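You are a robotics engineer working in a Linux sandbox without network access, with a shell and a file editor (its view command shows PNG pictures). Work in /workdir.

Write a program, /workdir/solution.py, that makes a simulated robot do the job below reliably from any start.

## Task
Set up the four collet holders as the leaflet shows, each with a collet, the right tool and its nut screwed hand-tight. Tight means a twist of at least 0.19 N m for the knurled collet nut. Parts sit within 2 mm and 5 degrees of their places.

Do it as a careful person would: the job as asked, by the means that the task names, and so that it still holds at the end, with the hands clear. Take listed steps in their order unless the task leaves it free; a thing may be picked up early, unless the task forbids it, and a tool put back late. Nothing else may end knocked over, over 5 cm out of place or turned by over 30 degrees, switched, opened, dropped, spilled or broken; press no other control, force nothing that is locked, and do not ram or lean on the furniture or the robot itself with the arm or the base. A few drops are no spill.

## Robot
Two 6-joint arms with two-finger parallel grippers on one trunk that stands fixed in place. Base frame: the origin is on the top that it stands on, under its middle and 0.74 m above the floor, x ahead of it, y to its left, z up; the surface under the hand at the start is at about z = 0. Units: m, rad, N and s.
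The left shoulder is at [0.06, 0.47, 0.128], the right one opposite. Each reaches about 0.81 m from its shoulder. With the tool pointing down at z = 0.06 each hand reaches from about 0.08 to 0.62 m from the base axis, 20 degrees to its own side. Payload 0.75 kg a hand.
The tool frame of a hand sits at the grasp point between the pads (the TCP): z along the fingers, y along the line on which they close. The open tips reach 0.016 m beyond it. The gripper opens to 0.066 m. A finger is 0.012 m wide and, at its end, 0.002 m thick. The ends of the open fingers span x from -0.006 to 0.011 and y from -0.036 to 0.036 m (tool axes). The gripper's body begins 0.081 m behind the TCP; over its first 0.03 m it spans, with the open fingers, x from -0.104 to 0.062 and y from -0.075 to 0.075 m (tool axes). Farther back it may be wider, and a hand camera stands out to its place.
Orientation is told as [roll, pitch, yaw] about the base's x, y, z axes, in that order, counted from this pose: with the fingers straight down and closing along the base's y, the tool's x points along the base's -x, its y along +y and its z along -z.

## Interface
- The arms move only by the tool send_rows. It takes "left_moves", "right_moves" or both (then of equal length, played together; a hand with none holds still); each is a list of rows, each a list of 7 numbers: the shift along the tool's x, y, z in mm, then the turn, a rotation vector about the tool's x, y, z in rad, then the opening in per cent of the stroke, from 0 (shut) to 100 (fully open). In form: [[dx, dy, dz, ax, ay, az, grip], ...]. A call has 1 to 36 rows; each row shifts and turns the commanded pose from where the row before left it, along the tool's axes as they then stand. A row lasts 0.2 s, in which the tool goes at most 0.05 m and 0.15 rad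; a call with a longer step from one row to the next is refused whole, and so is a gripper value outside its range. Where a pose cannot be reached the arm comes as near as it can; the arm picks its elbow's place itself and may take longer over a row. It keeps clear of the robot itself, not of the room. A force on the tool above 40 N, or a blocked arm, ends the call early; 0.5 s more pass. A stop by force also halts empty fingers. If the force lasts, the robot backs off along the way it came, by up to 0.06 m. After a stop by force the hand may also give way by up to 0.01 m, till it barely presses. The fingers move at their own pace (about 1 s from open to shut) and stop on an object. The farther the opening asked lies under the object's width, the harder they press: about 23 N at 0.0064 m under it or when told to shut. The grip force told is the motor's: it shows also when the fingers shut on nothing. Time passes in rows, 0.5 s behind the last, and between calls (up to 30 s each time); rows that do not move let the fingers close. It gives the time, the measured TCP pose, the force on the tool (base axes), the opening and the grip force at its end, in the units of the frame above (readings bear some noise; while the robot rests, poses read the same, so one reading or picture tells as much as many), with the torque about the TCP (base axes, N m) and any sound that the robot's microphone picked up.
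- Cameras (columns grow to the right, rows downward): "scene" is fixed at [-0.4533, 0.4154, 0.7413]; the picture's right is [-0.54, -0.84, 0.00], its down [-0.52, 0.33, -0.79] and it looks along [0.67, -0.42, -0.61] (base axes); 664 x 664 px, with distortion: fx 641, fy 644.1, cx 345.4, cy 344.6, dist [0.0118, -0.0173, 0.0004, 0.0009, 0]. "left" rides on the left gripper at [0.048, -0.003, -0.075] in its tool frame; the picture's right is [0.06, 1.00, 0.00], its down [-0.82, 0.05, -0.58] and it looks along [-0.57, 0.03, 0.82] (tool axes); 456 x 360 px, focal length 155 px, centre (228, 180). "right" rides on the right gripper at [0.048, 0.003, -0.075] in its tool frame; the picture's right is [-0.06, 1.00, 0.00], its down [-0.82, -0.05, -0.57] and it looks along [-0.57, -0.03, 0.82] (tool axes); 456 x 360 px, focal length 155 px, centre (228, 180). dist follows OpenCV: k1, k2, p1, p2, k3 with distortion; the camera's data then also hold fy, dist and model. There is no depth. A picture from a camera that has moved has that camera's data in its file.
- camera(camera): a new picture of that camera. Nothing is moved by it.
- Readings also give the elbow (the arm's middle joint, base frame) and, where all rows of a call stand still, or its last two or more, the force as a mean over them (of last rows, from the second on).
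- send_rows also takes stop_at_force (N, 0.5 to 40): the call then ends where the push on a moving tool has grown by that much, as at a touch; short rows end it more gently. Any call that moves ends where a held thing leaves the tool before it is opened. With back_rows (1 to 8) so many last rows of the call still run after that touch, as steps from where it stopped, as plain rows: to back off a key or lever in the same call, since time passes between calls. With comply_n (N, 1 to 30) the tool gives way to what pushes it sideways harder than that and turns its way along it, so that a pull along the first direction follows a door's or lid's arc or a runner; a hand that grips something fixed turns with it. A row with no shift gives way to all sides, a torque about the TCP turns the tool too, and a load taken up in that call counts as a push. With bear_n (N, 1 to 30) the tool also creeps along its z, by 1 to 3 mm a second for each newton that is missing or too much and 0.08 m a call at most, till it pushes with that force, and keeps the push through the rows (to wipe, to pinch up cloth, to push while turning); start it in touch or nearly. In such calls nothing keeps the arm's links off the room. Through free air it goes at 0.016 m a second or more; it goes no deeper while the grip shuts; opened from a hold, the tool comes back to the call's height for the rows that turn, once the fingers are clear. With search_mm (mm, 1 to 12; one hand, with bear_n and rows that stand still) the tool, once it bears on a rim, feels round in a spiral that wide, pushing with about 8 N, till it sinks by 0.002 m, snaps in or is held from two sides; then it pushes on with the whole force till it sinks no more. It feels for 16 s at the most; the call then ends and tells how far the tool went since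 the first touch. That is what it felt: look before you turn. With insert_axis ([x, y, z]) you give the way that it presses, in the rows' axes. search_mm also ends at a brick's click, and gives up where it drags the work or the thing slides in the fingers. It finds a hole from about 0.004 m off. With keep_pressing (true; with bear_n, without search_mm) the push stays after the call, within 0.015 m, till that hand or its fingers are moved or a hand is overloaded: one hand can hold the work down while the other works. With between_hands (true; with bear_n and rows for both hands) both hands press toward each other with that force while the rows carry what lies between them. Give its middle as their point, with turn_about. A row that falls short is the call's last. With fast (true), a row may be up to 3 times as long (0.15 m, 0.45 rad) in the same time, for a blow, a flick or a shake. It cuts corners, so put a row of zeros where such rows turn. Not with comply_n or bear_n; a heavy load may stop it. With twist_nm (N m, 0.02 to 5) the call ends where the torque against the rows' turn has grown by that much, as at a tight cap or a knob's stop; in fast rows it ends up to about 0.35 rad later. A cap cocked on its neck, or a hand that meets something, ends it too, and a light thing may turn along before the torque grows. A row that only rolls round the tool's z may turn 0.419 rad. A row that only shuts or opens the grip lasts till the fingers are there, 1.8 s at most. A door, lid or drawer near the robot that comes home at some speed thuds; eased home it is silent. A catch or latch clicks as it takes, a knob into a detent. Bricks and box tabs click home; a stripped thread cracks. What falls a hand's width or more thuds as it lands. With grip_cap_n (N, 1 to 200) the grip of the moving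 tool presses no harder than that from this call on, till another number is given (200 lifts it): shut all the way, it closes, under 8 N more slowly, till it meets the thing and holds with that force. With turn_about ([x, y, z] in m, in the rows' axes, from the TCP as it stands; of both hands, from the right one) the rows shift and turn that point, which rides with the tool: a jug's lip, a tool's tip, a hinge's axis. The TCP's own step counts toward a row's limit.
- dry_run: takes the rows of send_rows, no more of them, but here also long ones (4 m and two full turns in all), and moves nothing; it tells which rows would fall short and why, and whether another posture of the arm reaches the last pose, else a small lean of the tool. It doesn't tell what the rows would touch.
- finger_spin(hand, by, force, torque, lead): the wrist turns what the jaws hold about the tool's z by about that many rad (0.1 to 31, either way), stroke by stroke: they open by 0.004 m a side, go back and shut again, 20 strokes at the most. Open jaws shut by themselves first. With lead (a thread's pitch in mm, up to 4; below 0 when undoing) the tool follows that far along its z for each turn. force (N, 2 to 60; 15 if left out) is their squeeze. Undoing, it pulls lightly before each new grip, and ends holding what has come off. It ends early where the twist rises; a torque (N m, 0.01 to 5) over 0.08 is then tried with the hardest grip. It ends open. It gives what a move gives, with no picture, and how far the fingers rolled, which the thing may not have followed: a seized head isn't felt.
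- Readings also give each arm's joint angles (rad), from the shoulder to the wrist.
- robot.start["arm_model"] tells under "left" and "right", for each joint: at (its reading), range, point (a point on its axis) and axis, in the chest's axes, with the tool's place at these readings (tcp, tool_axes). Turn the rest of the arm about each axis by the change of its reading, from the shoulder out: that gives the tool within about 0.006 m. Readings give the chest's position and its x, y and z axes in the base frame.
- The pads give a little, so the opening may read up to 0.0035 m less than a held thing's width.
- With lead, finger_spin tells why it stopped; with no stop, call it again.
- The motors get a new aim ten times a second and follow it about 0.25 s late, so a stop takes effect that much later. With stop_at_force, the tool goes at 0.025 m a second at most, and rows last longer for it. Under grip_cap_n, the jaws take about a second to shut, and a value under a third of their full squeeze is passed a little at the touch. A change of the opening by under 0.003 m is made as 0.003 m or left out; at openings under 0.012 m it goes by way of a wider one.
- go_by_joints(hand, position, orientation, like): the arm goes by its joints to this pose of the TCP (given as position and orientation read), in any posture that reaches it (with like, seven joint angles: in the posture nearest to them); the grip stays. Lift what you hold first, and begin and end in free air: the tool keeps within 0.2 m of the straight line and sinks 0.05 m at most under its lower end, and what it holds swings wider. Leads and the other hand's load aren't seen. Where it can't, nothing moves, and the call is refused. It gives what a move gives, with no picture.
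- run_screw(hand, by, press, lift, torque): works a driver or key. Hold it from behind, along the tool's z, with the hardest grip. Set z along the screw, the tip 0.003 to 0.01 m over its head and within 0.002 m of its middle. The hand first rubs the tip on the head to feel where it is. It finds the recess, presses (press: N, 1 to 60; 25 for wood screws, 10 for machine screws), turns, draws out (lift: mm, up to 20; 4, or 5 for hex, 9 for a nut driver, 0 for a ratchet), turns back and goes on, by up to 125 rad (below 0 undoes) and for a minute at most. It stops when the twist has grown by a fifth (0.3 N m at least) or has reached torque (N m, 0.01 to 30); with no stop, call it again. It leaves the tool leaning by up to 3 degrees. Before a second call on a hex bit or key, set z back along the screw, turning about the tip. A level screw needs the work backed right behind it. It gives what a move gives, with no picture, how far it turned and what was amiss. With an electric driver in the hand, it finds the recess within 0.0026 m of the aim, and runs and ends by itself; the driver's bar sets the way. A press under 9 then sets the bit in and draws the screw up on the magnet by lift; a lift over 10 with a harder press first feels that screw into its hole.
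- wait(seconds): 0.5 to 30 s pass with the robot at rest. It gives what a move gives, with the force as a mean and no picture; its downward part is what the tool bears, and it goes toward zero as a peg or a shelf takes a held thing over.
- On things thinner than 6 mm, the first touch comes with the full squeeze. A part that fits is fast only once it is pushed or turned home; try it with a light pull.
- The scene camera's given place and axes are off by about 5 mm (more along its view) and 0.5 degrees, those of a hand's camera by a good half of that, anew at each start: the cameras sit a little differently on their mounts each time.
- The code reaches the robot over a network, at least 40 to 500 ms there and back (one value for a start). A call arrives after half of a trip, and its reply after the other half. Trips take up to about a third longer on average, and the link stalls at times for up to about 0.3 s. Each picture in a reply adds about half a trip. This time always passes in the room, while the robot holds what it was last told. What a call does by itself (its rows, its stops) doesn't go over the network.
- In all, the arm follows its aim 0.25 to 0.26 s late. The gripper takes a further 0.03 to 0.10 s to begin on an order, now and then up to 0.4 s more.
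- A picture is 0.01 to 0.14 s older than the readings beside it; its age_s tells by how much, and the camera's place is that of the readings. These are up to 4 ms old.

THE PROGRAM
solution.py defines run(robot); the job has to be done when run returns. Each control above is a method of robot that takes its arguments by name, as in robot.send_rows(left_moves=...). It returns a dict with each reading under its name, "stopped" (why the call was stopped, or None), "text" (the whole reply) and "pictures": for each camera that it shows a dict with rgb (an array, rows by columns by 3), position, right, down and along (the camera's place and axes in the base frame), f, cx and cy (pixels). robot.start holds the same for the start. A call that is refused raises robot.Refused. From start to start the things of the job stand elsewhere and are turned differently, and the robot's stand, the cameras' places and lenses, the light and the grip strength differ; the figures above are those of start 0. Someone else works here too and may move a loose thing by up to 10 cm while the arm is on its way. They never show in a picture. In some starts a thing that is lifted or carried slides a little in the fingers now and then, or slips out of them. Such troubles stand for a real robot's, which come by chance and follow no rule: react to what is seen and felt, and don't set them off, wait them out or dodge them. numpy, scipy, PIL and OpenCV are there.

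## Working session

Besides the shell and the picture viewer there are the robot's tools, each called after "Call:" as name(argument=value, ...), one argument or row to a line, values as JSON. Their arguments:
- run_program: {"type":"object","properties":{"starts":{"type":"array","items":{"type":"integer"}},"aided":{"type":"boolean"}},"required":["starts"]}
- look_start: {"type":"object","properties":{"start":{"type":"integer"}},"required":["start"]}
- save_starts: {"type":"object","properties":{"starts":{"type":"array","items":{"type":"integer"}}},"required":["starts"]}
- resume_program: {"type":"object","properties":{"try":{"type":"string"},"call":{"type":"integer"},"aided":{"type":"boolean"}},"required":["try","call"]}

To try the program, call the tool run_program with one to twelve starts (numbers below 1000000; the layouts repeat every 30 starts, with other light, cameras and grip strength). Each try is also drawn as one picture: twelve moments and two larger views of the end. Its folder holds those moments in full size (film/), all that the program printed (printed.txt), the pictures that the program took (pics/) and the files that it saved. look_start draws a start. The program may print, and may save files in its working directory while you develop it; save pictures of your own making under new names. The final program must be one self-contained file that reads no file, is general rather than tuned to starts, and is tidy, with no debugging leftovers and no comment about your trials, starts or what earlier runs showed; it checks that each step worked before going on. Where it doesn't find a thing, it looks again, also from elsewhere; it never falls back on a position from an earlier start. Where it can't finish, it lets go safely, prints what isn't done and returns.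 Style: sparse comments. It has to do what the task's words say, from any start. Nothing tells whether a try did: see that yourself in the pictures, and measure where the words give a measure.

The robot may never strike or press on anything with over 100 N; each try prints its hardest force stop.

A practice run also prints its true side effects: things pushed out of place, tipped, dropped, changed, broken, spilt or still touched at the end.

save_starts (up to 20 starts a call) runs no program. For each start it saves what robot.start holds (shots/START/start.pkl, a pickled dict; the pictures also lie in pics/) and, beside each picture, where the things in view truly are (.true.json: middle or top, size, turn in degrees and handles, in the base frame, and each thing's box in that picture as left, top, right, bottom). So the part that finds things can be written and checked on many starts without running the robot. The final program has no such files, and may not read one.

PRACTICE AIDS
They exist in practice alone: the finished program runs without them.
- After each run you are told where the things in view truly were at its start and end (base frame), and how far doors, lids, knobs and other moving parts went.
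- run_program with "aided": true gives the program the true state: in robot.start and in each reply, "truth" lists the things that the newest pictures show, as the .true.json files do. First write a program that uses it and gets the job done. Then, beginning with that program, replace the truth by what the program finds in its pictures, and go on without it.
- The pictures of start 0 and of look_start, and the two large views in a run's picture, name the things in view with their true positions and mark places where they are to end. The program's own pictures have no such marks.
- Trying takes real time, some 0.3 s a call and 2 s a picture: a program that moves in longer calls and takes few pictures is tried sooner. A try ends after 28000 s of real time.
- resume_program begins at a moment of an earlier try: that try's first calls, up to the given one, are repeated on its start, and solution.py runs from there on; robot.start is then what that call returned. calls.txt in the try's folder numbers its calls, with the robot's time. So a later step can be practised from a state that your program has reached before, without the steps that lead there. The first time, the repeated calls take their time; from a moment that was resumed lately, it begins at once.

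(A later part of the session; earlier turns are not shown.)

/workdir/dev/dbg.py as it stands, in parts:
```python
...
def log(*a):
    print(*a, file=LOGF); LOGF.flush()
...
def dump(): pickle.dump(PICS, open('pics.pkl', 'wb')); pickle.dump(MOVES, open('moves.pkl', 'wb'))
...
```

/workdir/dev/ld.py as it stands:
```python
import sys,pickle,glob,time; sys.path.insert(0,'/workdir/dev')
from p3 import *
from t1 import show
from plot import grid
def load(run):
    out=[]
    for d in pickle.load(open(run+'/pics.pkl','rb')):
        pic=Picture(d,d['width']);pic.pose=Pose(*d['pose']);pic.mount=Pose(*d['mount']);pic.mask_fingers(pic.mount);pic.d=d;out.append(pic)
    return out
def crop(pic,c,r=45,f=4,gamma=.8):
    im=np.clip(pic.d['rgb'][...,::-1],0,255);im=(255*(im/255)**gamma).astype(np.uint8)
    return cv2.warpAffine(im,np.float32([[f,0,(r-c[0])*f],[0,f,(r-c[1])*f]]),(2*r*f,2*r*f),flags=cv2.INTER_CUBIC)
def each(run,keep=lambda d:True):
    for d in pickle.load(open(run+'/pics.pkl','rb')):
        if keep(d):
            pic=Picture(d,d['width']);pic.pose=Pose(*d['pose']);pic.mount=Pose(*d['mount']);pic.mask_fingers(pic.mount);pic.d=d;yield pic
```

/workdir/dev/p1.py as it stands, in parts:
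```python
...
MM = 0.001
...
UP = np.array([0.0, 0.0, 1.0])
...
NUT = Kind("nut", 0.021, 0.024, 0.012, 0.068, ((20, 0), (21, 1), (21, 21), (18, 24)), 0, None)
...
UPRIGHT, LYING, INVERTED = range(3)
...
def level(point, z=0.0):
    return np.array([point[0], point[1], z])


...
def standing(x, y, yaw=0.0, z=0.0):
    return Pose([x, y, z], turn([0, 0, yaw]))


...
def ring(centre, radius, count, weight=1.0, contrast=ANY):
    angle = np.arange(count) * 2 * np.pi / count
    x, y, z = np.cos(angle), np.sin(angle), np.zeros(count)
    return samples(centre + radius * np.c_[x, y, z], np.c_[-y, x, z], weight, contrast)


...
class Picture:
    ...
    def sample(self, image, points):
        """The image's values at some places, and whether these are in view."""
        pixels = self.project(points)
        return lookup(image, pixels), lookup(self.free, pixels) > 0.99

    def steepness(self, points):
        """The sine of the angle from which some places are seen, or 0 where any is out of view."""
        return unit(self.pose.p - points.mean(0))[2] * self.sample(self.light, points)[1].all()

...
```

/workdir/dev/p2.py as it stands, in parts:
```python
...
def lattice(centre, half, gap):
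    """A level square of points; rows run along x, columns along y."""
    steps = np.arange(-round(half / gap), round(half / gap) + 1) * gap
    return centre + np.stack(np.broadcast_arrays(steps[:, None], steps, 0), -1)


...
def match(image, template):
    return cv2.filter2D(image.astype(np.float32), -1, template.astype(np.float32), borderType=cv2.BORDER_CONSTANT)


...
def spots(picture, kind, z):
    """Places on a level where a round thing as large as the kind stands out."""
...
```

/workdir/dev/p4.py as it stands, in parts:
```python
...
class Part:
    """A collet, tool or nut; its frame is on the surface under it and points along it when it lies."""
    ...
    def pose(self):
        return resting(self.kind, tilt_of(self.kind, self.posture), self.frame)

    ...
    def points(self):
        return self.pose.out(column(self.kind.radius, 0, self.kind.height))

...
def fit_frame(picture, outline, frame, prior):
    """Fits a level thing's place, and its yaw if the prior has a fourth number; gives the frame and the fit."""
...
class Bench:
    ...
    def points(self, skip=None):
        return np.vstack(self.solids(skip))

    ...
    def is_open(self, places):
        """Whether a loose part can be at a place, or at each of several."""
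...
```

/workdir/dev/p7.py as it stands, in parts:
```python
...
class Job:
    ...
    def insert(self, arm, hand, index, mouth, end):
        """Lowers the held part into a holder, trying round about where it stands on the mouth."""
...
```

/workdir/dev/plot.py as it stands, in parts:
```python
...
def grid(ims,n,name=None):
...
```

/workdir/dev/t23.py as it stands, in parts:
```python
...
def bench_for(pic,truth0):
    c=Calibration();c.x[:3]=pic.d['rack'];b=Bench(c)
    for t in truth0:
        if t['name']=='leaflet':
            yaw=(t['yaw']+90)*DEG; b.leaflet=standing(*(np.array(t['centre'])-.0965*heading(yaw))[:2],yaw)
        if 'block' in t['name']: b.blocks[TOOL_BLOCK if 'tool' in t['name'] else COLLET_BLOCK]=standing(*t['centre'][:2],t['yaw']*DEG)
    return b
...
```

```bash
cd /workdir && grep -n -E "TROUBLE|SEARCH|LYING|SURVEY|noted|TRUTH|GAVE" runs/020_start6/log.txt | cut -c1-170 | head -90
```

```text
38:TRUTH noted knurled collet nut centre-mine [ 0.08  0.49 -0.75] tilt 0 mine 0 at [0.105, 0.026, 0.012]
44:TRUTH noted knurled collet nut centre-mine [-2.7   1.98 -0.44] tilt 0 mine 0 at [0.052, -0.2, 0.012]
62:TRUTH noted knurled collet nut centre-mine [-1.44  1.86 -0.27] tilt 0 mine 0 at [0.02, -0.112, 0.012]
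72:TRUTH noted knurled collet nut centre-mine [ 1.35  2.85 -0.46] tilt 0 mine 0 at [-0.02, 0.092, 0.012]
81:TRUTH noted collet centre-mine [ 2.84  0.   -0.01] tilt 0 mine 0 at [0.164, 0.227, 0.027]
84:TRUTH noted collet centre-mine [ 2.85  0.89 -0.05] tilt 0 mine 0 at [0.108, 0.279, 0.027]
94:TRUTH noted collet centre-mine [ 3.16 -1.84  0.01] tilt 0 mine 0 at [0.337, 0.194, 0.017]
116:TRUTH noted collet centre-mine [ 2.85  3.66 -0.11] tilt 0 mine 0 at [-0.056, 0.165, 0.017]
142:TRUTH noted twist drill centre-mine [-3.57  1.71 -0.86] tilt 0 mine 0 at [0.188, -0.307, 0.05]
143:TRUTH noted reamer centre-mine [-2.68  1.49 -0.86] tilt 0 mine 0 at [0.198, -0.254, 0.048]
144:TRUTH noted countersink centre-mine [-3.79  0.83 -0.86] tilt 0 mine 0 at [0.241, -0.317, 0.044]
145:TRUTH noted spot drill centre-mine [-2.91  0.61 -1.36] tilt 0 mine 0 at [0.251, -0.264, 0.043]
146:SURVEY missing [0, 0, 0, 0, 0, 0]
152:TRUTH located 1 collet centre-mine [-0.6   0.91 -0.21] tilt 0 mine 0 at [-0.056, 0.165, 0.017]
156:TRUTH near collet centre-mine [-1.03  1.3   0.09] tilt 0 mine 0 at [-0.056, 0.165, 0.017]
159:TRUTH located collet centre-mine [-1.04  1.11  0.71] tilt 0 mine 0 at [-0.056, 0.165, 0.017]
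165:TRUTH gripped collet centre-mine [-0.13  0.93  1.04] tilt 0 mine 0 at [-0.055, 0.165, 0.017]
167:TRUTH lifted collet centre-mine [-0.11  1.13  1.99] tilt 0 mine 0 at [-0.054, 0.165, 0.063]
169:TRUTH hold collet centre-mine [-3.44  0.48 -1.3 ] tilt 1 mine 1 at [0.18, -0.122, 0.128]
173:TRUTH hold collet centre-mine [-0.67 -0.45  0.37] tilt 0 mine 0 at [0.186, -0.12, 0.104]
177:TRUTH over collet centre-mine [-2.42 -0.09  0.42] tilt 0 mine 0 at [0.185, -0.12, 0.101]
189:TRUTH hold collet centre-mine [-2.28 -1.54  0.22] tilt 1 mine 0 at [0.185, -0.122, 0.085]
197:TRUTH SEATED collet centre-mine [-2.38 -0.01 -0.  ] tilt 0 mine 0 at [0.185, -0.12, 0.072]
202:TRUTH located 1 collet centre-mine [ 2.63 -2.35 -0.25] tilt 0 mine 0 at [0.337, 0.194, 0.017]
209:TRUTH near collet centre-mine [ 2.78 -1.87 -0.71] tilt 0 mine 0 at [0.337, 0.194, 0.017]
212:TRUTH located collet centre-mine [ 2.8  -1.79 -0.26] tilt 0 mine 0 at [0.337, 0.194, 0.017]
221:TRUTH gripped collet centre-mine [ 3.54 -2.15  0.05] tilt 0 mine 0 at [0.338, 0.194, 0.018]
223:TRUTH lifted collet centre-mine [ 2.64 -2.87  0.37] tilt 0 mine 0 at [0.335, 0.195, 0.062]
225:TRUTH hold collet centre-mine [ 1.03 -0.45 -3.05] tilt 0 mine 1 at [0.186, -0.042, 0.114]
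229:TRUTH hold collet centre-mine [-0.1  -0.82 -1.02] tilt 2 mine 1 at [0.186, -0.042, 0.101]
234:TRUTH over collet centre-mine [ 1.45 -0.35 -3.21] tilt 1 mine 0 at [0.188, -0.04, 0.097]
252:TRUTH hold collet centre-mine [ 0.66 -0.33 -3.72] tilt 1 mine 0 at [0.185, -0.04, 0.072]
260:TRUTH SEATED collet centre-mine [-1.09 -0.   -0.  ] tilt 0 mine 0 at [0.185, -0.04, 0.072]
264:TRUTH located 1 collet centre-mine [ 2.51 -0.55 -0.17] tilt 0 mine 0 at [0.164, 0.227, 0.027]
271:TRUTH near collet centre-mine [ 2.42 -0.4   0.3 ] tilt 0 mine 0 at [0.164, 0.227, 0.027]
274:TRUTH located collet centre-mine [1.99 0.47 0.6 ] tilt 0 mine 0 at [0.164, 0.227, 0.027]
278:TRUTH gripped collet centre-mine [ 2.27 -0.01  0.78] tilt 0 mine 0 at [0.164, 0.227, 0.027]
280:TRUTH lifted collet centre-mine [ 2.19 -0.04  1.59] tilt 0 mine 0 at [0.163, 0.228, 0.072]
282:TRUTH hold collet centre-mine [ 1.3   0.33 -1.31] tilt 1 mine 1 at [0.183, 0.039, 0.122]
287:TRUTH hold collet centre-mine [ 1.13 -0.84  0.82] tilt 0 mine 0 at [0.186, 0.04, 0.102]
290:TRUTH over collet centre-mine [ 0.87  0.04 -0.74] tilt 0 mine 0 at [0.186, 0.04, 0.1]
305:TRUTH hold collet centre-mine [ 0.39 -0.25 -1.  ] tilt 1 mine 1 at [0.185, 0.039, 0.073]
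313:TRUTH SEATED collet centre-mine [ 0.09 -1.   -0.  ] tilt 0 mine 0 at [0.185, 0.039, 0.072]
317:TRUTH located 1 collet centre-mine [ 3.05 -0.06 -0.31] tilt 0 mine 0 at [0.108, 0.279, 0.027]
322:TRUTH near collet centre-mine [ 2.63 -0.07 -0.26] tilt 0 mine 0 at [0.108, 0.279, 0.027]
325:TRUTH located collet centre-mine [2.58 0.28 0.13] tilt 0 mine 0 at [0.108, 0.279, 0.027]
329:TRUTH gripped collet centre-mine [ 3.43 -0.32  0.33] tilt 0 mine 0 at [0.109, 0.279, 0.027]
331:TRUTH lifted collet centre-mine [2.56 0.59 0.46] tilt 0 mine 0 at [0.107, 0.28, 0.073]
333:TRUTH hold collet centre-mine [ 1.57  0.22 -0.8 ] tilt 0 mine 1 at [0.184, 0.121, 0.124]
336:TRUTH hold collet centre-mine [ 1.79 -0.3  -0.64] tilt 1 mine 0 at [0.186, 0.119, 0.1]
338:TRUTH over collet centre-mine [ 2.07 -0.42 -0.85] tilt 1 mine 0 at [0.186, 0.119, 0.1]
353:TRUTH hold collet centre-mine [ 1.21  0.16 -0.44] tilt 1 mine 1 at [0.185, 0.12, 0.074]
361:TRUTH SEATED collet centre-mine [ 2.18  0.01 -0.  ] tilt 0 mine 0 at [0.186, 0.12, 0.072]
366:TRUTH located 1 reamer centre-mine [-2.75  0.68 -1.56] tilt 0 mine 0 at [0.198, -0.254, 0.048]
372:TRUTH near reamer centre-mine [-2.74  1.18 -0.77] tilt 0 mine 0 at [0.198, -0.254, 0.048]
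375:TRUTH located reamer centre-mine [-2.36  1.27 -0.39] tilt 0 mine 0 at [0.198, -0.254, 0.048]
379:TRUTH gripped reamer centre-mine [-2.88  1.33 -0.19] tilt 0 mine 0 at [0.198, -0.254, 0.048]
382:TRUTH lifted reamer centre-mine [-3.4   1.17 -1.03] tilt 0 mine 0 at [0.197, -0.255, 0.092]
385:TRUTH hold reamer centre-mine [-2.03 -0.82 -0.91] tilt 1 mine 0 at [0.184, -0.119, 0.161]
389:TRUTH hold reamer centre-mine [-2.    0.01 -2.14] tilt 1 mine 0 at [0.185, -0.12, 0.134]
391:TRUTH over reamer centre-mine [-1.89  0.27 -1.5 ] tilt 1 mine 0 at [0.185, -0.12, 0.134]
409:TRUTH hold reamer centre-mine [-1.92  0.09  0.77] tilt 1 mine 0 at [0.185, -0.121, 0.091]
419:TRUTH SEATED reamer centre-mine [-2.04 -0.01  0.5 ] tilt 0 mine 0 at [0.185, -0.12, 0.088]
423:TRUTH located 1 countersink centre-mine [-4.09  1.45 -1.65] tilt 0 mine 0 at [0.241, -0.317, 0.044]
432:TRUTH near countersink centre-mine [-2.7   0.53 -0.76] tilt 0 mine 0 at [0.241, -0.317, 0.044]
435:TRUTH located countersink centre-mine [-3.56  1.36 -0.13] tilt 0 mine 0 at [0.241, -0.317, 0.044]
443:TRUTH gripped countersink centre-mine [-3.05  1.94  0.2 ] tilt 1 mine 0 at [0.242, -0.317, 0.044]
446:TRUTH lifted countersink centre-mine [-3.4   1.47 -0.01] tilt 1 mine 0 at [0.24, -0.319, 0.088]
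449:TRUTH hold countersink centre-mine [-0.7  -0.54 -0.55] tilt 1 mine 1 at [0.183, -0.04, 0.154]
453:TRUTH hold countersink centre-mine [-0.48  1.54  0.53] tilt 1 mine 0 at [0.185, -0.038, 0.132]
460:TRUTH over countersink centre-mine [-0.81  0.65  0.79] tilt 1 mine 0 at [0.185, -0.039, 0.132]
482:TRUTH hold countersink centre-mine [-0.74 -0.3   0.52] tilt 1 mine 0 at [0.185, -0.04, 0.085]
490:TRUTH SEATED countersink centre-mine [-0.99  1.    0.5 ] tilt 0 mine 0 at [0.185, -0.039, 0.084]
495:TRUTH located 1 spot drill centre-mine [-4.37  0.88 -1.71] tilt 0 mine 0 at [0.251, -0.264, 0.043]
504:TRUTH near spot drill centre-mine [-4.15  1.44 -0.41] tilt 0 mine 0 at [0.251, -0.264, 0.043]
507:TRUTH located spot drill centre-mine [-4.33  1.02 -0.75] tilt 0 mine 0 at [0.251, -0.264, 0.043]
517:TRUTH gripped spot drill centre-mine [-3.19  1.32 -0.45] tilt 1 mine 0 at [0.251, -0.264, 0.043]
520:TRUTH lifted spot drill centre-mine [-3.71  1.43 -0.84] tilt 1 mine 1 at [0.251, -0.266, 0.089]
523:TRUTH hold spot drill centre-mine [-1.14  0.55  1.17] tilt 2 mine 1 at [0.18, 0.121, 0.151]
532:TRUTH hold spot drill centre-mine [-0.49  0.45 -0.02] tilt 1 mine 0 at [0.185, 0.121, 0.137]
540:TRUTH over spot drill centre-mine [ 1.82 -0.09 -0.18] tilt 1 mine 0 at [0.186, 0.121, 0.128]
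552:TRUTH hold spot drill centre-mine [2.05 1.51 0.79] tilt 0 mine 0 at [0.187, 0.123, 0.134]
560:TRUTH over spot drill centre-mine [ 0.19 -1.01  0.1 ] tilt 0 mine 0 at [0.186, 0.122, 0.129]
578:TRUTH hold spot drill centre-mine [ 0.5  -0.08 -0.  ] tilt 1 mine 0 at [0.185, 0.121, 0.086]
586:TRUTH SEATED spot drill centre-mine [0.52 0.   0.  ] tilt 0 mine 0 at [0.185, 0.12, 0.083]
591:TRUTH located 1 twist drill centre-mine [-3.01  1.04  0.43] tilt 0 mine 0 at [0.188, -0.307, 0.05]
596:TRUTH near twist drill centre-mine [-4.04  0.4   0.23] tilt 0 mine 0 at [0.188, -0.307, 0.05]
599:TRUTH located twist drill centre-mine [-3.49  0.03  0.62] tilt 0 mine 0 at [0.188, -0.307, 0.05]
606:TRUTH gripped twist drill centre-mine [-3.6   0.21 -0.33] tilt 0 mine 0 at [0.188, -0.307, 0.049]
609:TRUTH lifted twist drill centre-mine [-3.57 -0.31  0.55] tilt 0 mine 0 at [0.188, -0.31, 0.095]
```

```bash
cd /workdir && grep -n -E "TROUBLE|SEARCH|LYING|SURVEY|PLAN|located 0|noted|GAVE" runs/020_start6/log.txt | sed -n 14,80p | cut -c1-150; sed -n 30,40p runs/020_start6/log.txt | cut -c1-170
```

```text
148:PLAN collet 3 left posture 0 stop None lean 20 at [-60.66 166.45   0.11] take [  6.66   0.   -20.  ] put [ 47.97   0.   -20.  ] gaps 82 16
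199:PLAN collet 2 left posture 0 stop None lean -0 at [332.03 200.95  -0.01] take [-0.3  0.   0. ] put [60.92  0.    0.  ] gaps 40 16
261:PLAN collet 1 left posture 0 stop None lean -0 at [159.35 232.11  10.01] take [7.26 0.   0.  ] put [58.54  0.    0.  ] gaps 20 16
314:PLAN collet 0 left posture 0 stop None lean -0 at [103.34 283.23  10.05] take [1.9 0.  0. ] put [55.19  0.    0.  ] gaps 21 16
363:PLAN black reamer 3 right posture 0 stop None lean -0 at [ 198.87 -250.37    8.36] take [2.33 0.   0.  ] put [-55.15   0.     0.  ] gaps 36 27
420:PLAN brown countersink 2 right posture 0 stop None lean -0 at [ 243.27 -312.49    7.69] take [-10.52   0.     0.  ] put [-58.78   0.     0.  ] gap
492:PLAN silver spot drill 0 right posture 0 stop None lean 20 at [ 251.86 -260.53    7.3 ] take [ 27.6   0.  -20. ] put [-18.43   0.   -20.  ] gaps 3
588:PLAN gold twist drill 1 right posture 0 stop None lean -0 at [ 190.54 -305.51    7.45] take [-6.43  0.    0.  ] put [-61.45   0.     0.  ] gaps 52
657:PLAN nut 0 left posture 0 stop None lean -0 at [-23.16  94.26   0.46] take [57.3  0.   0. ] put [40.64  0.    0.  ] gaps 57 28
769:PLAN nut 1 left posture 0 stop None lean -10 at [103.11  30.62   0.75] take [-110.27   -0.     10.  ] put [58.78  0.   10.  ] gaps 16 27
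785:TROUBLE nut 1 the nut is not where it was
808:TRUTH noted knurled collet nut centre-mine [-3.59  2.06 -0.49] tilt 0 mine 0 at [0.052, -0.2, 0.012]
814:TRUTH noted knurled collet nut centre-mine [-1.69  1.05 -0.64] tilt 0 mine 0 at [0.02, -0.112, 0.012]
924:SEARCH nut 0.56 [ 64. 588.   0.]
927:LYING nut score 0.31 [ 13. 606.   0.] -156.59998272855776
928:SEARCH nut 0.55 [103.  27.   0.]
932:LYING nut score 0.47 [101.  29.   0.] -122.22251502070834
933:SEARCH nut 0.48 [  70. -588.    0.]
936:LYING nut score 0.26 [  15. -607.    0.] -90.70983628851309
937:SEARCH nut 0.46 [-122.  213.    0.]
941:LYING nut score 0.27 [-79. 166.   0.] 45.83662361046586
942:SEARCH nut 0.54 [-110.  237.    0.]
944:LYING nut score 0.29 [-159.  235.    0.] 0.0
945:SURVEY missing [0, 0, 0, 0, 0, 1]
948:PLAN nut 1 right posture 0 stop None lean -0 at [  17.96 -109.2     0.64] take [-36.52   0.     0.  ] put [-61.57   0.     0.  ] gaps 39 28
1079:PLAN nut 2 right posture 0 stop None lean -0 at [  51.85 -198.21    0.49] take [-1.69  0.    0.  ] put [-44.15   0.     0.  ] gaps 45 28
1191:TROUBLE nut 3 no nut was found
1329:SEARCH nut 0.54 [ 64. 588.   0.]
1332:LYING nut score 0.30 [ 11. 606.   0.] 68.7549354156988
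1333:SEARCH nut 0.53 [103.  30.   0.]
1338:LYING nut score 0.49 [100.  28.   0.] -119.35772604505424
1339:SEARCH nut 0.49 [  70. -588.    0.]
1342:LYING nut score 0.28 [  15. -607.    0.] -90.70983628851309
1343:SEARCH nut 0.47 [-125.  216.    0.]
1347:LYING nut score 0.28 [-86. 171.   0.] -7.630955994543707
1348:SEARCH nut 0.55 [-110.  240.    0.]
1350:LYING nut score 0.28 [-72. 191.   0.] -130.81688194767074
1351:SURVEY missing [0, 0, 0, 0, 0, 1]
1352:TROUBLE nut 3 no nut was found
1491:SEARCH nut 0.56 [103.  30.   0.]
1495:LYING nut score 0.49 [102.  30.   0.] 71.6197243913529
1496:SEARCH nut 0.54 [ 64. 588.   0.]
1499:LYING nut score 0.31 [ 17. 607.   0.] -150.87040477724952
1500:SEARCH nut 0.50 [-149. -588.    0.]
1504:LYING nut score 0.03 [ -79. -658.    0.] -56.33236858066366
1505:SEARCH nut 0.47 [  70. -585.    0.]
1507:LYING nut score 0.24 [  15. -609.    0.] -90.70983628851309
1508:SEARCH nut 0.45 [ -89. -579.    0.]
1510:LYING nut score 0.05 [ -90. -609.    0.] -90.70983628851309
1511:SURVEY missing [0, 0, 0, 0, 0, 1]
1512:TROUBLE nut 3 no nut was found
1513:GAVE UP 3 no nut could be put in
  fit frame pic 52 score 0.89 seen 119 x [-2.97  1.68  0.78 46.34] sd [0.22 0.17 0.71 4.51]
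block 0.02 [134. 256.   0.] 0.0 [131.03 257.68   0.78]
  fit frame pic 52 score 0.26 seen 64 x [ 2.96 -4.18  0.04] sd [0.59 0.7  0.99]
  fit frame pic 52 score 0.25 seen 65 x [-9.56 -1.8   0.05] sd [0.55 0.75 1.  ]
  fit frame pic 52 score 0.26 seen 63 x [2.37 3.84 0.07] sd [0.54 0.63 0.99]
  fit frame pic 52 score 0.29 seen 64 x [-9.82 -7.29  0.17] sd [0.45 0.5  0.99]
  fit frame pic 52 score 0.20 seen 62 x [-8.75  1.39  0.06] sd [0.55 1.03 1.  ]
  fit frame pic 52 score 0.82 seen 65 x [-12.36  -2.46   0.75] sd [0.28 0.34 0.91]
TRUTH noted knurled collet nut centre-mine [ 0.08  0.49 -0.75] tilt 0 mine 0 at [0.105, 0.026, 0.012]
  fit frame pic 52 score 0.39 seen 65 x [ 9.39 -6.25 -0.22] sd [0.62 0.59 0.99]
  fit frame pic 52 score 0.40 seen 65 x [-1.93  7.54 -0.19] sd [0.6  0.57 0.99]
```

```bash
cd /workdir && sed -n 769,806p runs/020_start6/log.txt | cut -c1-170; sed -n 928,932p runs/020_start6/log.txt | cut -c1-170; cat dev/cl.py; cat dev/sheet.py
```

```text
PLAN nut 1 left posture 0 stop None lean -10 at [103.11  30.62   0.75] take [-110.27   -0.     10.  ] put [58.78  0.   10.  ] gaps 16 27
  #515 send_rows l 36  t 782.4 p [268.3 158.8 282.5] F [-3.8, 6.3, -4.8] w 0.0581 0.1  tw -0.03 
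  #516 send_rows l 25  t 788.4 p [101.4  28.7  79. ] F [-0.4, -0.5, 3.7] w 0.0581 0.1  tw 0.07 
  fit frame pic 517 score 0.90 seen 66 x [-0.83 -0.91  1.54] sd [0.3  0.16 0.86]
TRUTH located 1 knurled collet nut centre-mine [-1.02  0.14 -2.29] tilt 0 mine 0 at [0.105, 0.026, 0.012]
  fit frame pic 517 score 0.03 seen 36 x [ 1.12  0.56 -0.04] sd [1.41 1.62 0.99]
  fit frame pic 517 score 0.41 seen 35 x [ 0.94 -0.65 -0.18] sd [1.4  0.52 0.94]
  #518 send_rows l 3  t 790.8 p [99.9 29.5 52.5] F [-0.5, -0.2, 3.4] w 0.0581 0.0  tw 0.07 
  fit frame pic 519 score 0.85 seen 66 x [0.08 0.04 0.07] sd [0.25 0.13 0.62]
TRUTH near knurled collet nut centre-mine [-1.09  0.1  -2.37] tilt 0 mine 0 at [0.105, 0.026, 0.012]
  #520 send_rows l 3  t 793.2 p [100.   28.7  26.3] F [-0.1, -1.1, 3.5] w 0.0581 0.1  tw 0.05 
  fit frame pic 521 score 0.62 seen 68 x [ 0.23 -0.36 -0.02] sd [0.22 0.13 0.45]
  fit frame pic 521 score 0.29 seen 68 x [ 0.28 -0.45 -0.04] sd [0.28 0.17 0.5 ]
TRUTH located knurled collet nut centre-mine [-1.09  0.1  -2.37] tilt 0 mine 0 at [0.105, 0.026, 0.012]
  fit frame pic 521 score 0.26 seen 37 x [-4.02 -1.05 -0.11] sd [0.48 0.3  0.85]
  fit frame pic 521 score 0.05 seen 35 x [ 0.01 -3.91  0.03] sd [1.07 1.3  0.97]
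TROUBLE nut 1 the nut is not where it was
  #522 send_rows l 1  t 795.2 p [99.9 29.3 24.9] F [-1.1, 1.9, 2.8] w 0.0581 0.0  tw 0.05 
  #523 send_rows l 3  t 796.9 p [98.3 30.6 72.8] F [0.2, -1.1, -6.0] w 0.0581 0.0  tw -0.01 
  #525 send_rows l 36  t 805.8 p [287.4 111.7 273.4] F [-3.3, 7.8, -4.6] w 0.0661 0.0  tw -0.08 
  #526 send_rows l 3  t 807.4 p [293.  116.7 272.6] F [-2.9, 7.7, -4.6] w 0.0661 0.1  tw -0.11 
  #529 send_rows l 19  t 813.4 p [240.7  16.6 252.3] F [6.9, -17.1, 7.7] w 0.0661 0.0  tw -0.04 
  #532 send_rows l 10  t 817.8 p [236.2 176.1 255.2] F [4.9, -6.3, 3.3] w 0.0661 0.1  tw -0.02 
  #535 send_rows l 13  t 822.6 p [255.7 340.5 254.9] F [3.8, -3.6, 2.9] w 0.0661 0.0  tw 0.0 
  #538 send_rows l 28  t 830.4 p [303.2 459.9 279.4] F [-3.4, -1.1, -3.7] w 0.0661 0.0  tw 0.0 
  #540 send_rows r 22  t 836.7 p [ 294.7 -117.5  274.1] F [4.4, 10.3, 4.4] w 0.0658 0.1  tw -0.09 
  #543 send_rows r 19  t 842.7 p [243.2 -23.  246.2] F [7.0, 16.4, 6.9] w 0.0658 0.0  tw 0.01 
  #546 send_rows r 10  t 846.8 p [ 241.  -184.7  254.5] F [4.9, 8.4, 4.9] w 0.0658 0.1  tw -0.04 
  #549 send_rows r 13  t 851.5 p [ 260.8 -359.2  251.8] F [4.3, 2.7, 4.9] w 0.0658 0.1  tw -0.01 
leaflet (array([365., -80.,   0.]), np.float64(-12.0)) rack [181.76   3.85   8.46]
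  fit frame pic 550 score 0.94 seen 74 x [1.49 2.35 0.92 1.48] sd [0.25 0.24 0.94 6.7 ]
block 0.032 [ 218. -284.    0.] -10.0 [ 219.49 -281.65    0.92]
  fit frame pic 550 score 0.90 seen 77 x [ -3.82  -2.75   0.92 -44.85] sd [0.46 0.26 0.99 6.69]
block 0.02 [134. 260.   0.] 5.0 [130.18 257.25   0.92]
  fit frame pic 550 score 0.20 seen 66 x [-1.6  -4.75  0.05] sd [0.49 0.69 0.99]
  fit frame pic 550 score 0.23 seen 64 x [-1.79  2.2   0.05] sd [0.59 1.   1.  ]
  fit frame pic 550 score 0.15 seen 65 x [2.53 0.1  0.01] sd [0.8  1.21 0.99]
  fit frame pic 550 score 0.19 seen 66 x [-5.21  5.    0.14] sd [0.81 1.38 0.99]
SEARCH nut 0.55 [103.  27.   0.]
  #586 send_rows l 36  t 942.5 p [384.3 347.3 164.9] F [-6.2, 2.9, -3.2] w 0.0661 0.1  tw 0.03 
  #587 send_rows l 24  t 948.4 p [91.7  0.3 62.4] F [0.5, -0.3, 3.0] w 0.0661 0.0  tw 0.0 
  fit frame pic 588 score 0.27 seen 40 x [-3.24  1.88  0.03] sd [0.3  0.36 0.95]
LYING nut score 0.47 [101.  29.   0.] -122.22251502070834
import sys;sys.path.insert(0,'/workdir/dev')
import pickle,cv2,numpy as np
from plot import grid
# cl.py run:n,n run:n,n ... env B=cx,cy,rx,ry,f,cols
import os
cx,cy,rx,ry,f,cols=eval(os.environ.get('B','228,160,35,70,4,6'))
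ims=[]
for a in sys.argv[1:]:
    run,ns=a.split(':');D={d['n']:d for d in pickle.load(open(f'/workdir/runs/{run}/pics.pkl','rb'))}
    for n in ns.split(','):
        im=D[int(n)]['rgb'][...,::-1];im=(255*(im/255)**.7).astype(np.uint8)
        im=cv2.resize(im[max(0,cy-ry):cy+ry,cx-rx:cx+rx],None,fx=f,fy=f,interpolation=cv2.INTER_CUBIC).copy();cv2.putText(im,run[9:]+':'+n,(2,14),0,.5,(0,255,0));ims.append(im)
grid(ims,cols,'/workdir/v/a.png')
import sys;sys.path.insert(0,'/workdir/dev')
import cv2,numpy as np
from plot import grid
# sheet.py run n1,n2,.. [x0,y0,x1,y1 in 1x px] [scale] [cols]
run=sys.argv[1];box=eval(sys.argv[3]) if len(sys.argv)>3 else (128,40,328,220);f=float(sys.argv[4]) if len(sys.argv)>4 else 1;cols=int(sys.argv[5]) if len(sys.argv)>5 else 4
ims=[]
for n in sys.argv[2].split(','):
    im=cv2.imread(f'/workdir/runs/{run}/f{int(n):03d}.jpg')[box[1]*2:box[3]*2,box[0]*2:box[2]*2];im=cv2.resize(im,None,fx=f,fy=f,interpolation=cv2.INTER_CUBIC).copy();cv2.putText(im,n,(2,14),0,.5,(0,255,0));ims.append(im)
grid(ims,cols,'/workdir/v/a.png')
```

```bash
cd /workdir && B=228,130,120,110,2,3 timeout 120 python3 dev/cl.py 020_start6:517,521,588 020_start23:733,754
```

```text
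(no output)
```

View /workdir/v/a.png

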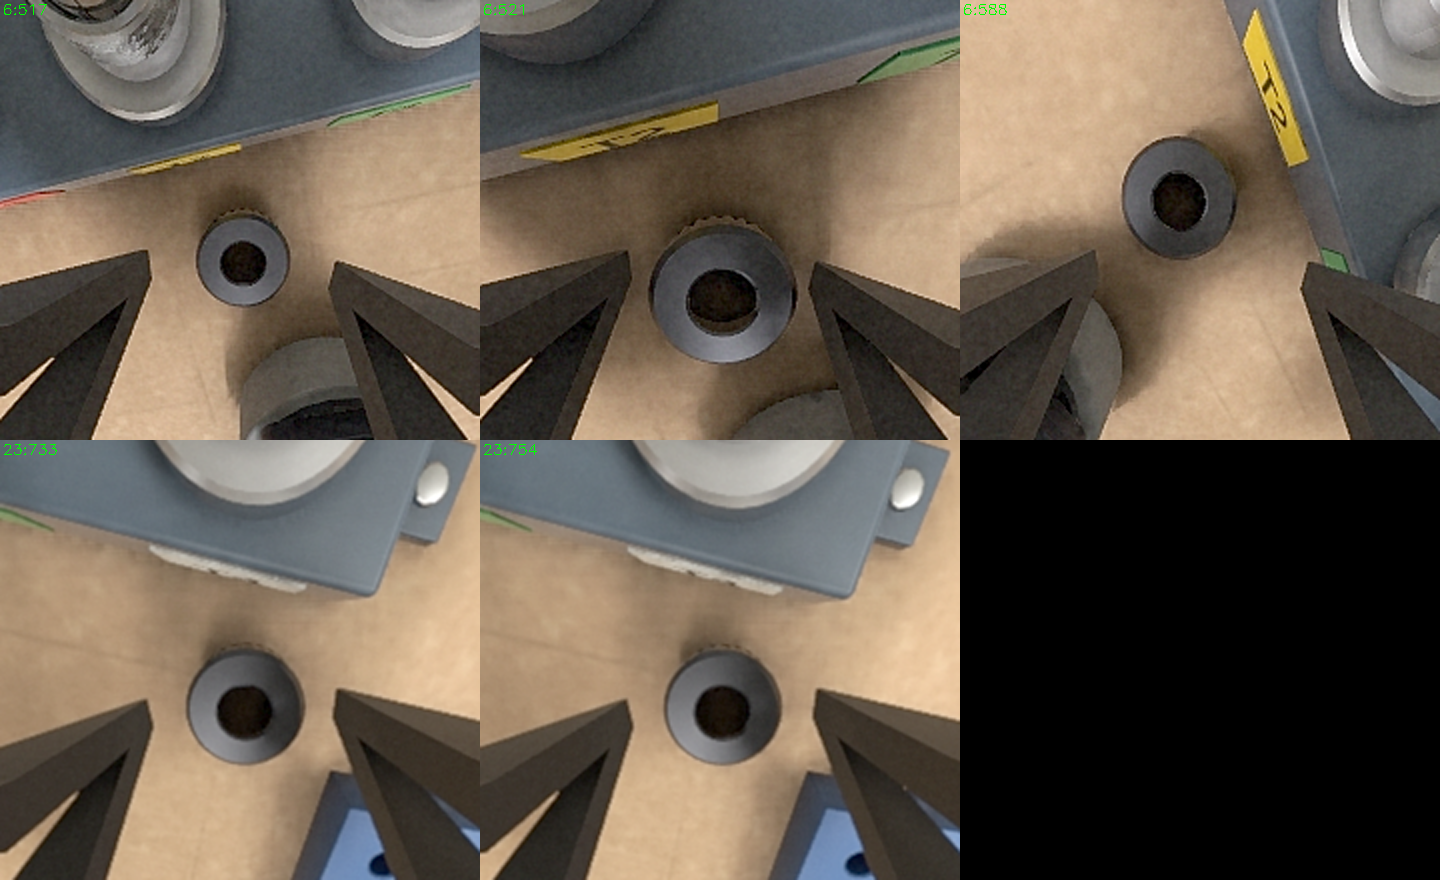

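```bash
cd /workdir && cat > dev/t30.py <<'E'
import sys;sys.path.insert(0,'/workdir/dev')
from ld import *
import p2,p3,p4
from p4 import *
for m in (p3,p4): m.trace=m.log=m.say=lambda *a,**k:None
out=[]
for run in sys.argv[1:]:
  for pic in each(run,lambda d:d['truth'] and d['n']>15 and not d['held'] and d['pose'][0][2]<.26):
    x=pic.d['rack'];off=level([.1855+.05*round((x[0]-.1855)/.05)-x[0],.05*round(x[1]/.05)-x[1]])
    for t in pic.d['truth']:
        if t['name']!='knurled collet nut' or t['centre'][2]>.02 or 20<t['tilt']<160: continue
        c=level(np.array(t['centre'])-off);part=Part(NUT,standing(*c[:2]))
        st=pic.steepness(np.array([c+.024*UP]))
        if st<.6: continue
        r=dict(run=run[5:],n=pic.d['n'],inv=t['tilt']>90,st=st,dist=norm(pic.pose.p-c),full=pic.steepness(part.points()))
        for po in (UPRIGHT,INVERTED):
            fr,f=fit_frame(pic,partial(part_outline,NUT,po),part.frame,[4*MM,4*MM,2*MM])
            inner,outer=(np.log(pic.sample(pic.colour,fr.out(ring(NUT.height*UP,q,24)[:,:3]))[0]) for q in (.0127,.017))
            r[po]=(f.score*min(1,f.seen/20),norm(inner-np.median(outer,0),axis=1).mean(),norm(inner-outer,axis=1).mean(),np.median(norm(inner-outer,axis=1)))
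        S=spots(pic,NUT,.012);r['spot']=bool(len(S)) and norm((S-c)[:,:2],axis=1).min()<.014
        out.append(r)
pickle.dump(out,open('/tmp/post.pkl','wb'));print(len(out),sum(r['inv'] for r in out))
E
OMP_NUM_THREADS=1 timeout 560 python3 dev/t30.py runs/018_* runs/020_* 2>&1 | tail -5
```

```text
/workdir/dev/t30.py:18: RuntimeWarning: divide by zero encountered in log
  inner,outer=(np.log(pic.sample(pic.colour,fr.out(ring(NUT.height*UP,q,24)[:,:3]))[0]) for q in (.0127,.017))
/workdir/dev/t30.py:19: RuntimeWarning: invalid value encountered in subtract
  r[po]=(f.score*min(1,f.seen/20),norm(inner-np.median(outer,0),axis=1).mean(),norm(inner-outer,axis=1).mean(),np.median(norm(inner-outer,axis=1)))
639 22
```

```bash
cd /workdir && cat > /tmp/a.py <<'E'
import pickle,numpy as np
np.set_printoptions(suppress=True,precision=2,linewidth=200)
R=pickle.load(open('/tmp/post.pkl','rb'))
F=[r for r in R if r['full']>.5]
print(len(R),len(F))
for r in F:
    if r['inv']: print('INV',r['run'],r['n'],'st %.2f d %.2f'%(r['st'],r['dist']),np.array(r[0]),np.array(r[2]),r['spot'])
U=[r for r in F if not r['inv']]
A=np.array([r[0] for r in U]);B=np.array([r[2] for r in U])
for k,nm in enumerate(['score','med','same','samemed']): print(nm,np.percentile(A[:,k],[0,1,5,50,95,99,100]))
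print('diff',np.percentile(A[:,0]-B[:,0],[0,1,5,50,95]))
for r in U:
    if r[0][2]>.55 or r[0][0]-r[2][0]<.05: print('UP',r['run'],r['n'],'st %.2f d %.2f'%(r['st'],r['dist']),np.array(r[0]),np.array(r[2]))
print('spot miss',sum(not r['spot'] for r in U),len(U))
for r in U:
    if not r['spot']: print(r['run'],r['n'],'st %.2f d %.2f'%(r['st'],r['dist']),end=' | ')
E
python3 /tmp/a.py
```

```text
639 423
INV 018_start10 247 st 0.89 d 0.27 [0.51 1.15 1.16 1.14] [0.69 1.23 1.26 1.25] True
INV 018_start10 250 st 0.76 d 0.24 [0.3  3.   2.26 2.47] [0.6  3.38 2.9  3.42] True
INV 018_start10 269 st 0.98 d 0.25 [0.57 1.53 1.56 1.51] [0.74 1.52 1.62 1.57] True
INV 018_start10 272 st 1.00 d 0.19 [0.68 1.42 1.42 1.12] [0.71 1.52 1.51 1.13] True
INV 018_start10 277 st 1.00 d 0.18 [0.7  1.03 1.05 0.68] [0.68 1.12 1.17 0.7 ] True
INV 018_start10 280 st 1.00 d 0.18 [0.71 1.36 1.38 0.87] [0.67 1.44 1.47 0.89] True
INV 018_start15 138 st 0.73 d 0.29 [0.51 0.96 0.88 0.91] [0.59 1.02 0.95 1.01] True
INV 018_start15 175 st 0.68 d 0.32 [0.49 1.34 1.22 1.28] [0.6  1.39 1.27 1.36] True
INV 018_start15 269 st 0.70 d 0.25 [0.49 1.32 1.28 1.23] [0.6  1.31 1.27 1.21] True
INV 018_start15 275 st 1.00 d 0.18 [0.64 1.63 1.63 1.23] [0.65 1.72 1.7  1.28] True
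INV 018_start15 278 st 1.00 d 0.19 [0.67 1.52 1.63 1.19] [0.7  1.6  1.66 1.23] True
INV 018_start18 269 st 1.00 d 0.18 [0.61 1.83 1.82 1.36] [0.69 1.8  1.81 1.31] True
INV 018_start18 272 st 1.00 d 0.19 [0.65 1.85 1.85 1.63] [0.68 1.91 1.92 1.71] True
INV 018_start20 245 st 0.77 d 0.23 [0.34 1.63 1.38 1.81] [0.46 1.66 1.61 1.93] True
INV 018_start20 250 st 0.70 d 0.24 [0.44 3.3  2.94 3.01] [0.65 3.29 3.03 3.12] True
INV 018_start20 258 st 0.76 d 0.23 [0.39 1.13 1.02 1.07] [0.48 1.12 1.08 1.17] True
INV 018_start20 264 st 1.00 d 0.19 [0.53 1.36 1.38 1.26] [0.58 1.42 1.42 1.28] True
INV 018_start20 267 st 1.00 d 0.18 [0.52 1.36 1.44 1.23] [0.6  1.45 1.51 1.24] True
score [0.43 0.51 0.59 0.75 0.92 0.94 0.97]
med [0.03 0.03 0.05 0.13 0.54 0.76 0.9 ]
same [0.02 0.02 0.04 0.09 0.21 0.28 0.7 ]
samemed [0.02 0.02 0.03 0.07 0.16 0.26 0.71]
diff [0.04 0.07 0.12 0.27 0.4 ]
UP 020_start23 58 st 0.62 d 0.34 [0.67 0.59 0.66 0.71] [0.6  0.59 0.63 0.54]
UP 020_start23 227 st 0.60 d 0.35 [0.7  0.62 0.7  0.61] [0.62 0.63 0.71 0.62]
UP 020_start5 557 st 0.81 d 0.10 [0.5  0.09 0.16 0.16] [0.46 0.1  0.16 0.15]
spot miss 31 405
018_start15 34 st 0.74 d 0.33 | 018_start15 275 st 0.68 d 0.25 | 018_start18 34 st 0.68 d 0.34 | 018_start18 242 st 0.87 d 0.20 | 018_start18 245 st 0.77 d 0.22 | 018_start18 248 st 0.79 d 0.22 | 018_start18 261 st 0.67 d 0.26 | 018_start18 261 st 0.75 d 0.23 | 018_start20 122 st 0.72 d 0.21 | 018_start20 258 st 0.69 d 0.25 | 018_start24 34 st 0.72 d 0.33 | 020_start1 534 st 0.67 d 0.27 | 020_start1 791 st 0.66 d 0.13 | 020_start21 34 st 0.71 d 0.34 | 020_start21 146 st 0.61 d 0.23 | 020_start23 633 st 0.67 d 0.21 | 020_start26 585 st 0.66 d 0.26 | 020_start4 567 st 0.87 d 0.21 | 020_start4 587 st 0.60 d 0.23 | 020_start6 58 st 0.62 d 0.36 | 020_start6 222 st 0.65 d 0.33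 | 020_start6 307 st 0.62 d 0.29 | 020_start6 376 st 0.71 d 0.26 | 020_start6 517 st 0.97 d 0.16 | 020_start6 519 st 0.95 d 0.14 | 020_start6 521 st 0.92 d 0.11 | 020_start6 588 st 1.00 d 0.14 | 020_start6 876 st 1.00 d 0.15 | 020_start6 953 st 1.00 d 0.15 | 020_start7 412 st 0.64 d 0.17 | 020_start9 297 st 0.62 d 0.27 | 
```

```bash
cd /workdir && cat > /tmp/b.py <<'E'
import sys;sys.path.insert(0,'/workdir/dev')
from ld import *
np.set_printoptions(suppress=True,precision=2,linewidth=200)
ims=[]
for run,ns in (('020_start6',(588,517,307,376)),('018_start18',(242,248)),('020_start4',(567,)),('020_start23',(633,))):
  for pic in each('runs/'+run,lambda d:d['n'] in ns):
    f=np.clip((0.75 - pic.light) / 0.25, 0, 1) * (pic.cold < 0.45)
    g=np.maximum(f,np.clip((pic.cold-.05)/.1,0,1)*(pic.cold<.45)*(pic.light<1))
    ims+=[np.hstack([pic.d['rgb'][:260,:,::-1].astype(np.uint8),np.repeat((f[:260,:,None]*255).astype(np.uint8),3,2),np.repeat((g[:260,:,None]*255).astype(np.uint8),3,2)])]
grid(ims[:6],1,'v/a.png')
E
timeout 200 python3 /tmp/b.py
```

```text
(no output)
```

View /workdir/v/a.png

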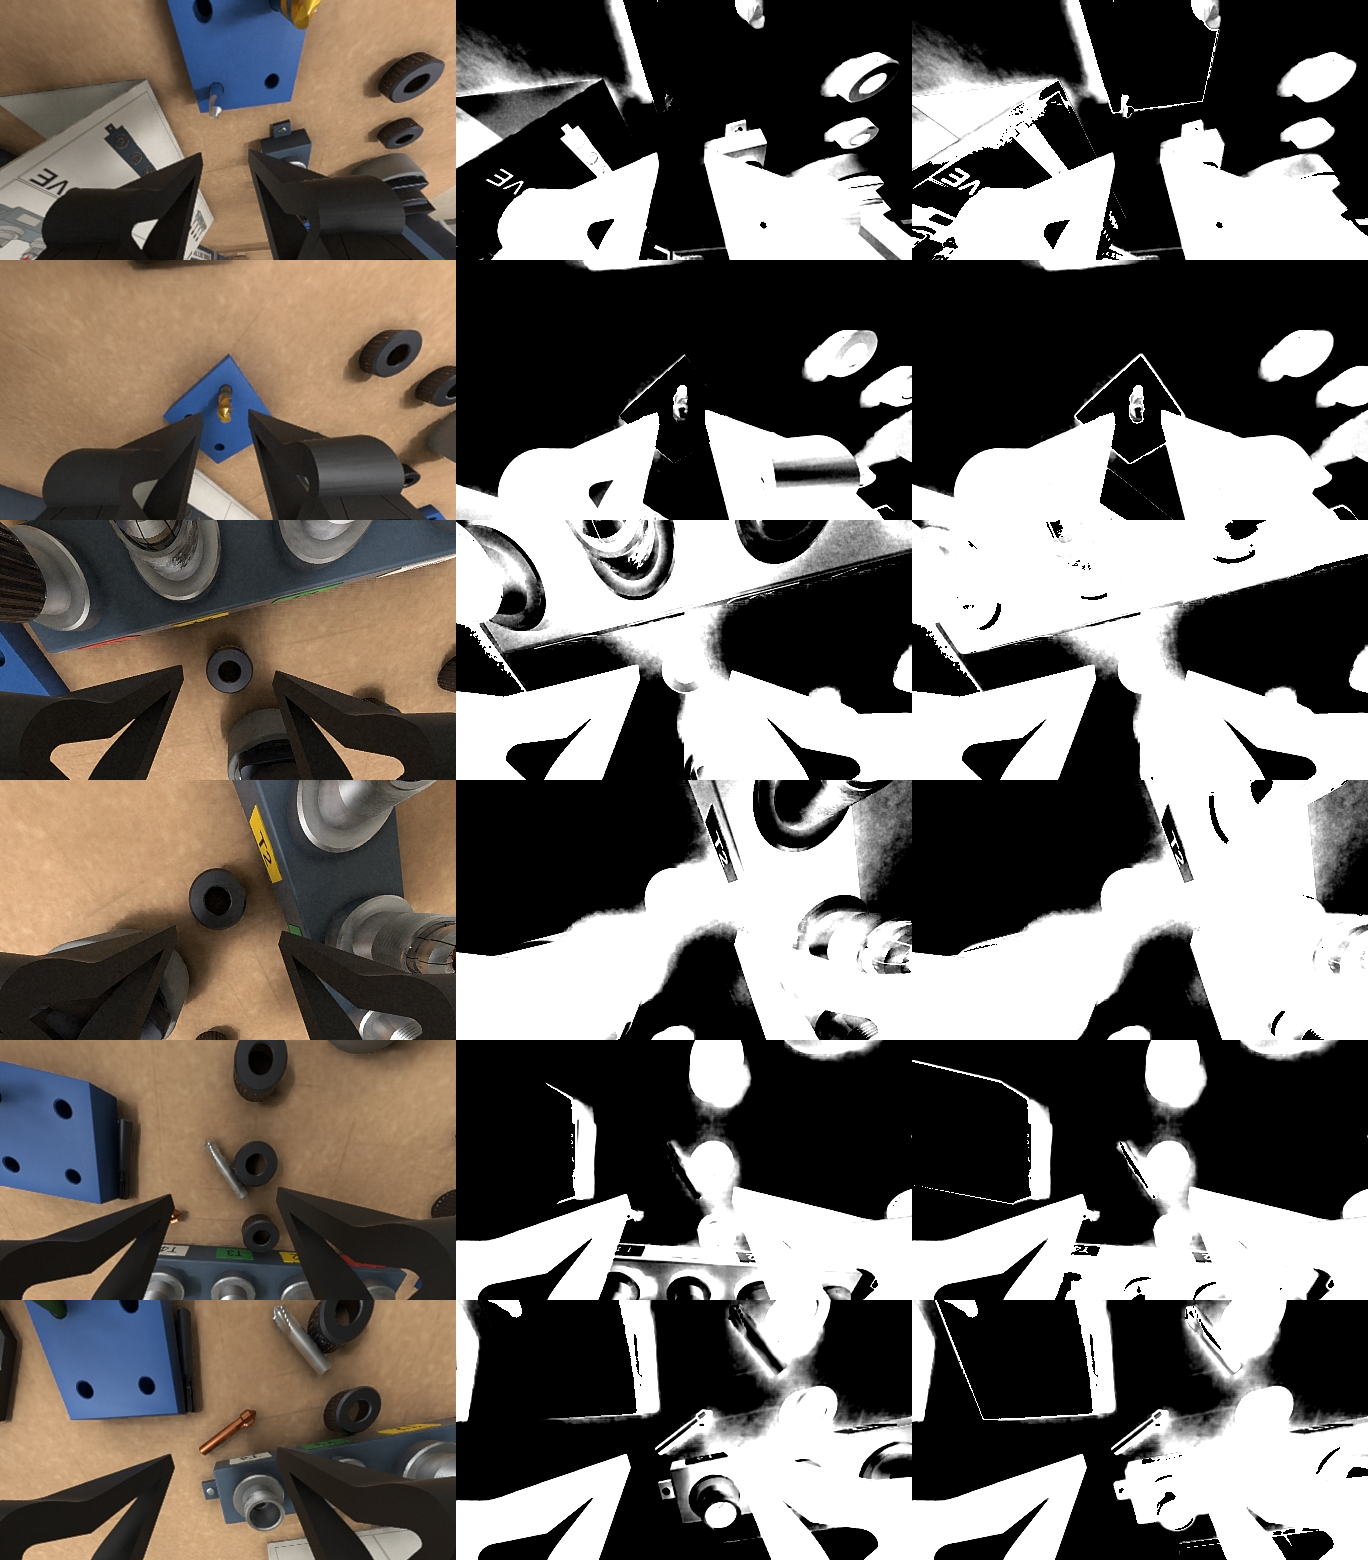

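```bash
cd /workdir && cat > dev/t31.py <<'E'
import sys;sys.path.insert(0,'/workdir/dev')
from ld import *
import p2,p3,p4
from p4 import *
from t23 import bench_for
def spots2(picture,kind,z,feature,th=.5):
    gap = 0.002
    points = lattice(level(picture.pose.p, z), min(0.32, 1.3 * picture.pose.p[2]), gap)
    values, seen = picture.sample(feature.astype(np.float32), points)
    values = np.where(seen, values, 0.5)
    cells = lattice(np.zeros(3), kind.radius + 0.018, gap)
    reach = norm(cells, axis=-1)
    core = (reach < 0.9 * kind.radius) & (reach > 0.45 * kind.radius)
    belt = (reach > kind.radius + 0.007) & (reach < kind.radius + 0.017)
    sector = np.round(np.arctan2(cells[..., 0], cells[..., 1]) / (np.pi / 4)) % 8
    around = np.sort([match(values, part / part.sum()) for part in (belt & (sector == k) for k in range(8))], 0)
    strength = match(values * seen, core / core.sum()) - around[1:4].mean(0) - 0.25 * around[4:].mean(0)
    peaks = (strength > .3) & (strength == cv2.dilate(strength, np.ones((13, 13), np.uint8)))
    peaks[:16] = peaks[-16:] = peaks[:, :16] = peaks[:, -16:] = False
    return points[peaks],strength[peaks]
def grey(p): return np.clip(np.minimum(p.cold - 0.02, 0.5 - p.cold) / 0.1, 0, 1)
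FE={'A':(lambda p:np.clip((0.75 - p.light) / 0.25, 0, 1) * (p.cold < 0.45),.012),
    'B':(lambda p:np.maximum(grey(p)*(p.light<.9),np.clip((.35-p.light)/.15,0,1)*(p.cold<.45)),.012),
    'B18':(lambda p:np.maximum(grey(p)*(p.light<.9),np.clip((.35-p.light)/.15,0,1)*(p.cold<.45)),.018),
    'G':(lambda p:grey(p)*(p.light<.9),.024),
    'H':(lambda p:np.maximum(grey(p)*(p.light<.9),np.clip((.3-p.light)/.15,0,1)*(p.cold<.45)),.022)}
out=[];fa=[]
for run in sys.argv[1:]:
  known={}
  for d in pickle.load(open(run+'/pics.pkl','rb')):
        for t in d['truth'] or []:
            if t['name'] in('leaflet','tool block','collet block'): known.setdefault(t['name'],t)
  for pic in each(run,lambda d:d['truth'] and d['n']>15 and not d['held'] and d['width']>.05):
    x=pic.d['rack'];off=level([.1855+.05*round((x[0]-.1855)/.05)-x[0],.05*round(x[1]/.05)-x[1]])
    b=bench_for(pic,known.values())
    T=[level(np.array(t['centre'])-off) for t in pic.d['truth'] if t['name']=='knurled collet nut' and t['centre'][2]<.02 and not 20<t['tilt']<160]
    V=[c for c in T if pic.steepness(Part(NUT,standing(*c[:2])).points())>.6]
    if not V: continue
    for k,(f,z) in FE.items():
        S,st=spots2(pic,NUT,z,f(pic))
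        for c in V:
            d=norm((S-c)[:,:2],axis=1) if len(S) else np.array([1]);j=d.argmin()
            out.append((k,run[5:],pic.d['n'],st[j] if d[j]<.014 else 0,d[j],pic.steepness(c[None])))
        fa+=[(k,s) for p,s in zip(S,st) if b.is_open(p) and pic.steepness(p[None])>.55 and min(norm((p-c)[:2]) for c in T)>.03]
for k in FE:
    s=np.array([o[3] for o in out if o[0]==k]);d=np.array([o[4] for o in out if o[0]==k]);f=np.array([s for kk,s in fa if kk==k])
    print(k,len(s),'miss',[(s<t).sum() for t in(.31,.4,.5)],'d',np.round(np.percentile(d[s>.4],[50,95,99])*1000,1),'false',[(f>t).sum() for t in(.3,.4,.5)])
pickle.dump(out,open('/tmp/sp.pkl','wb'))
E
OMP_NUM_THREADS=1 timeout 570 python3 dev/t31.py runs/018_start{15,18,20} runs/020_start{1,6,23,4,21,26} 2>&1 | tail -5 | sed 's/np.int64//g'
```

```text
A 482 miss [(134), (137), (142)] d [ 5.8 12.3 13.6] false [(658), (441), (243)]
B 482 miss [(112), (113), (116)] d [ 3.   8.6 11.2] false [(265), (154), (93)]
B18 482 miss [(109), (110), (114)] d [ 2.4  9.5 12.2] false [(246), (141), (98)]
G 482 miss [(105), (118), (124)] d [ 2.8  8.7 12. ] false [(244), (159), (122)]
H 482 miss [(102), (104), (110)] d [ 2.7 10.1 12.6] false [(233), (150), (116)]
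```

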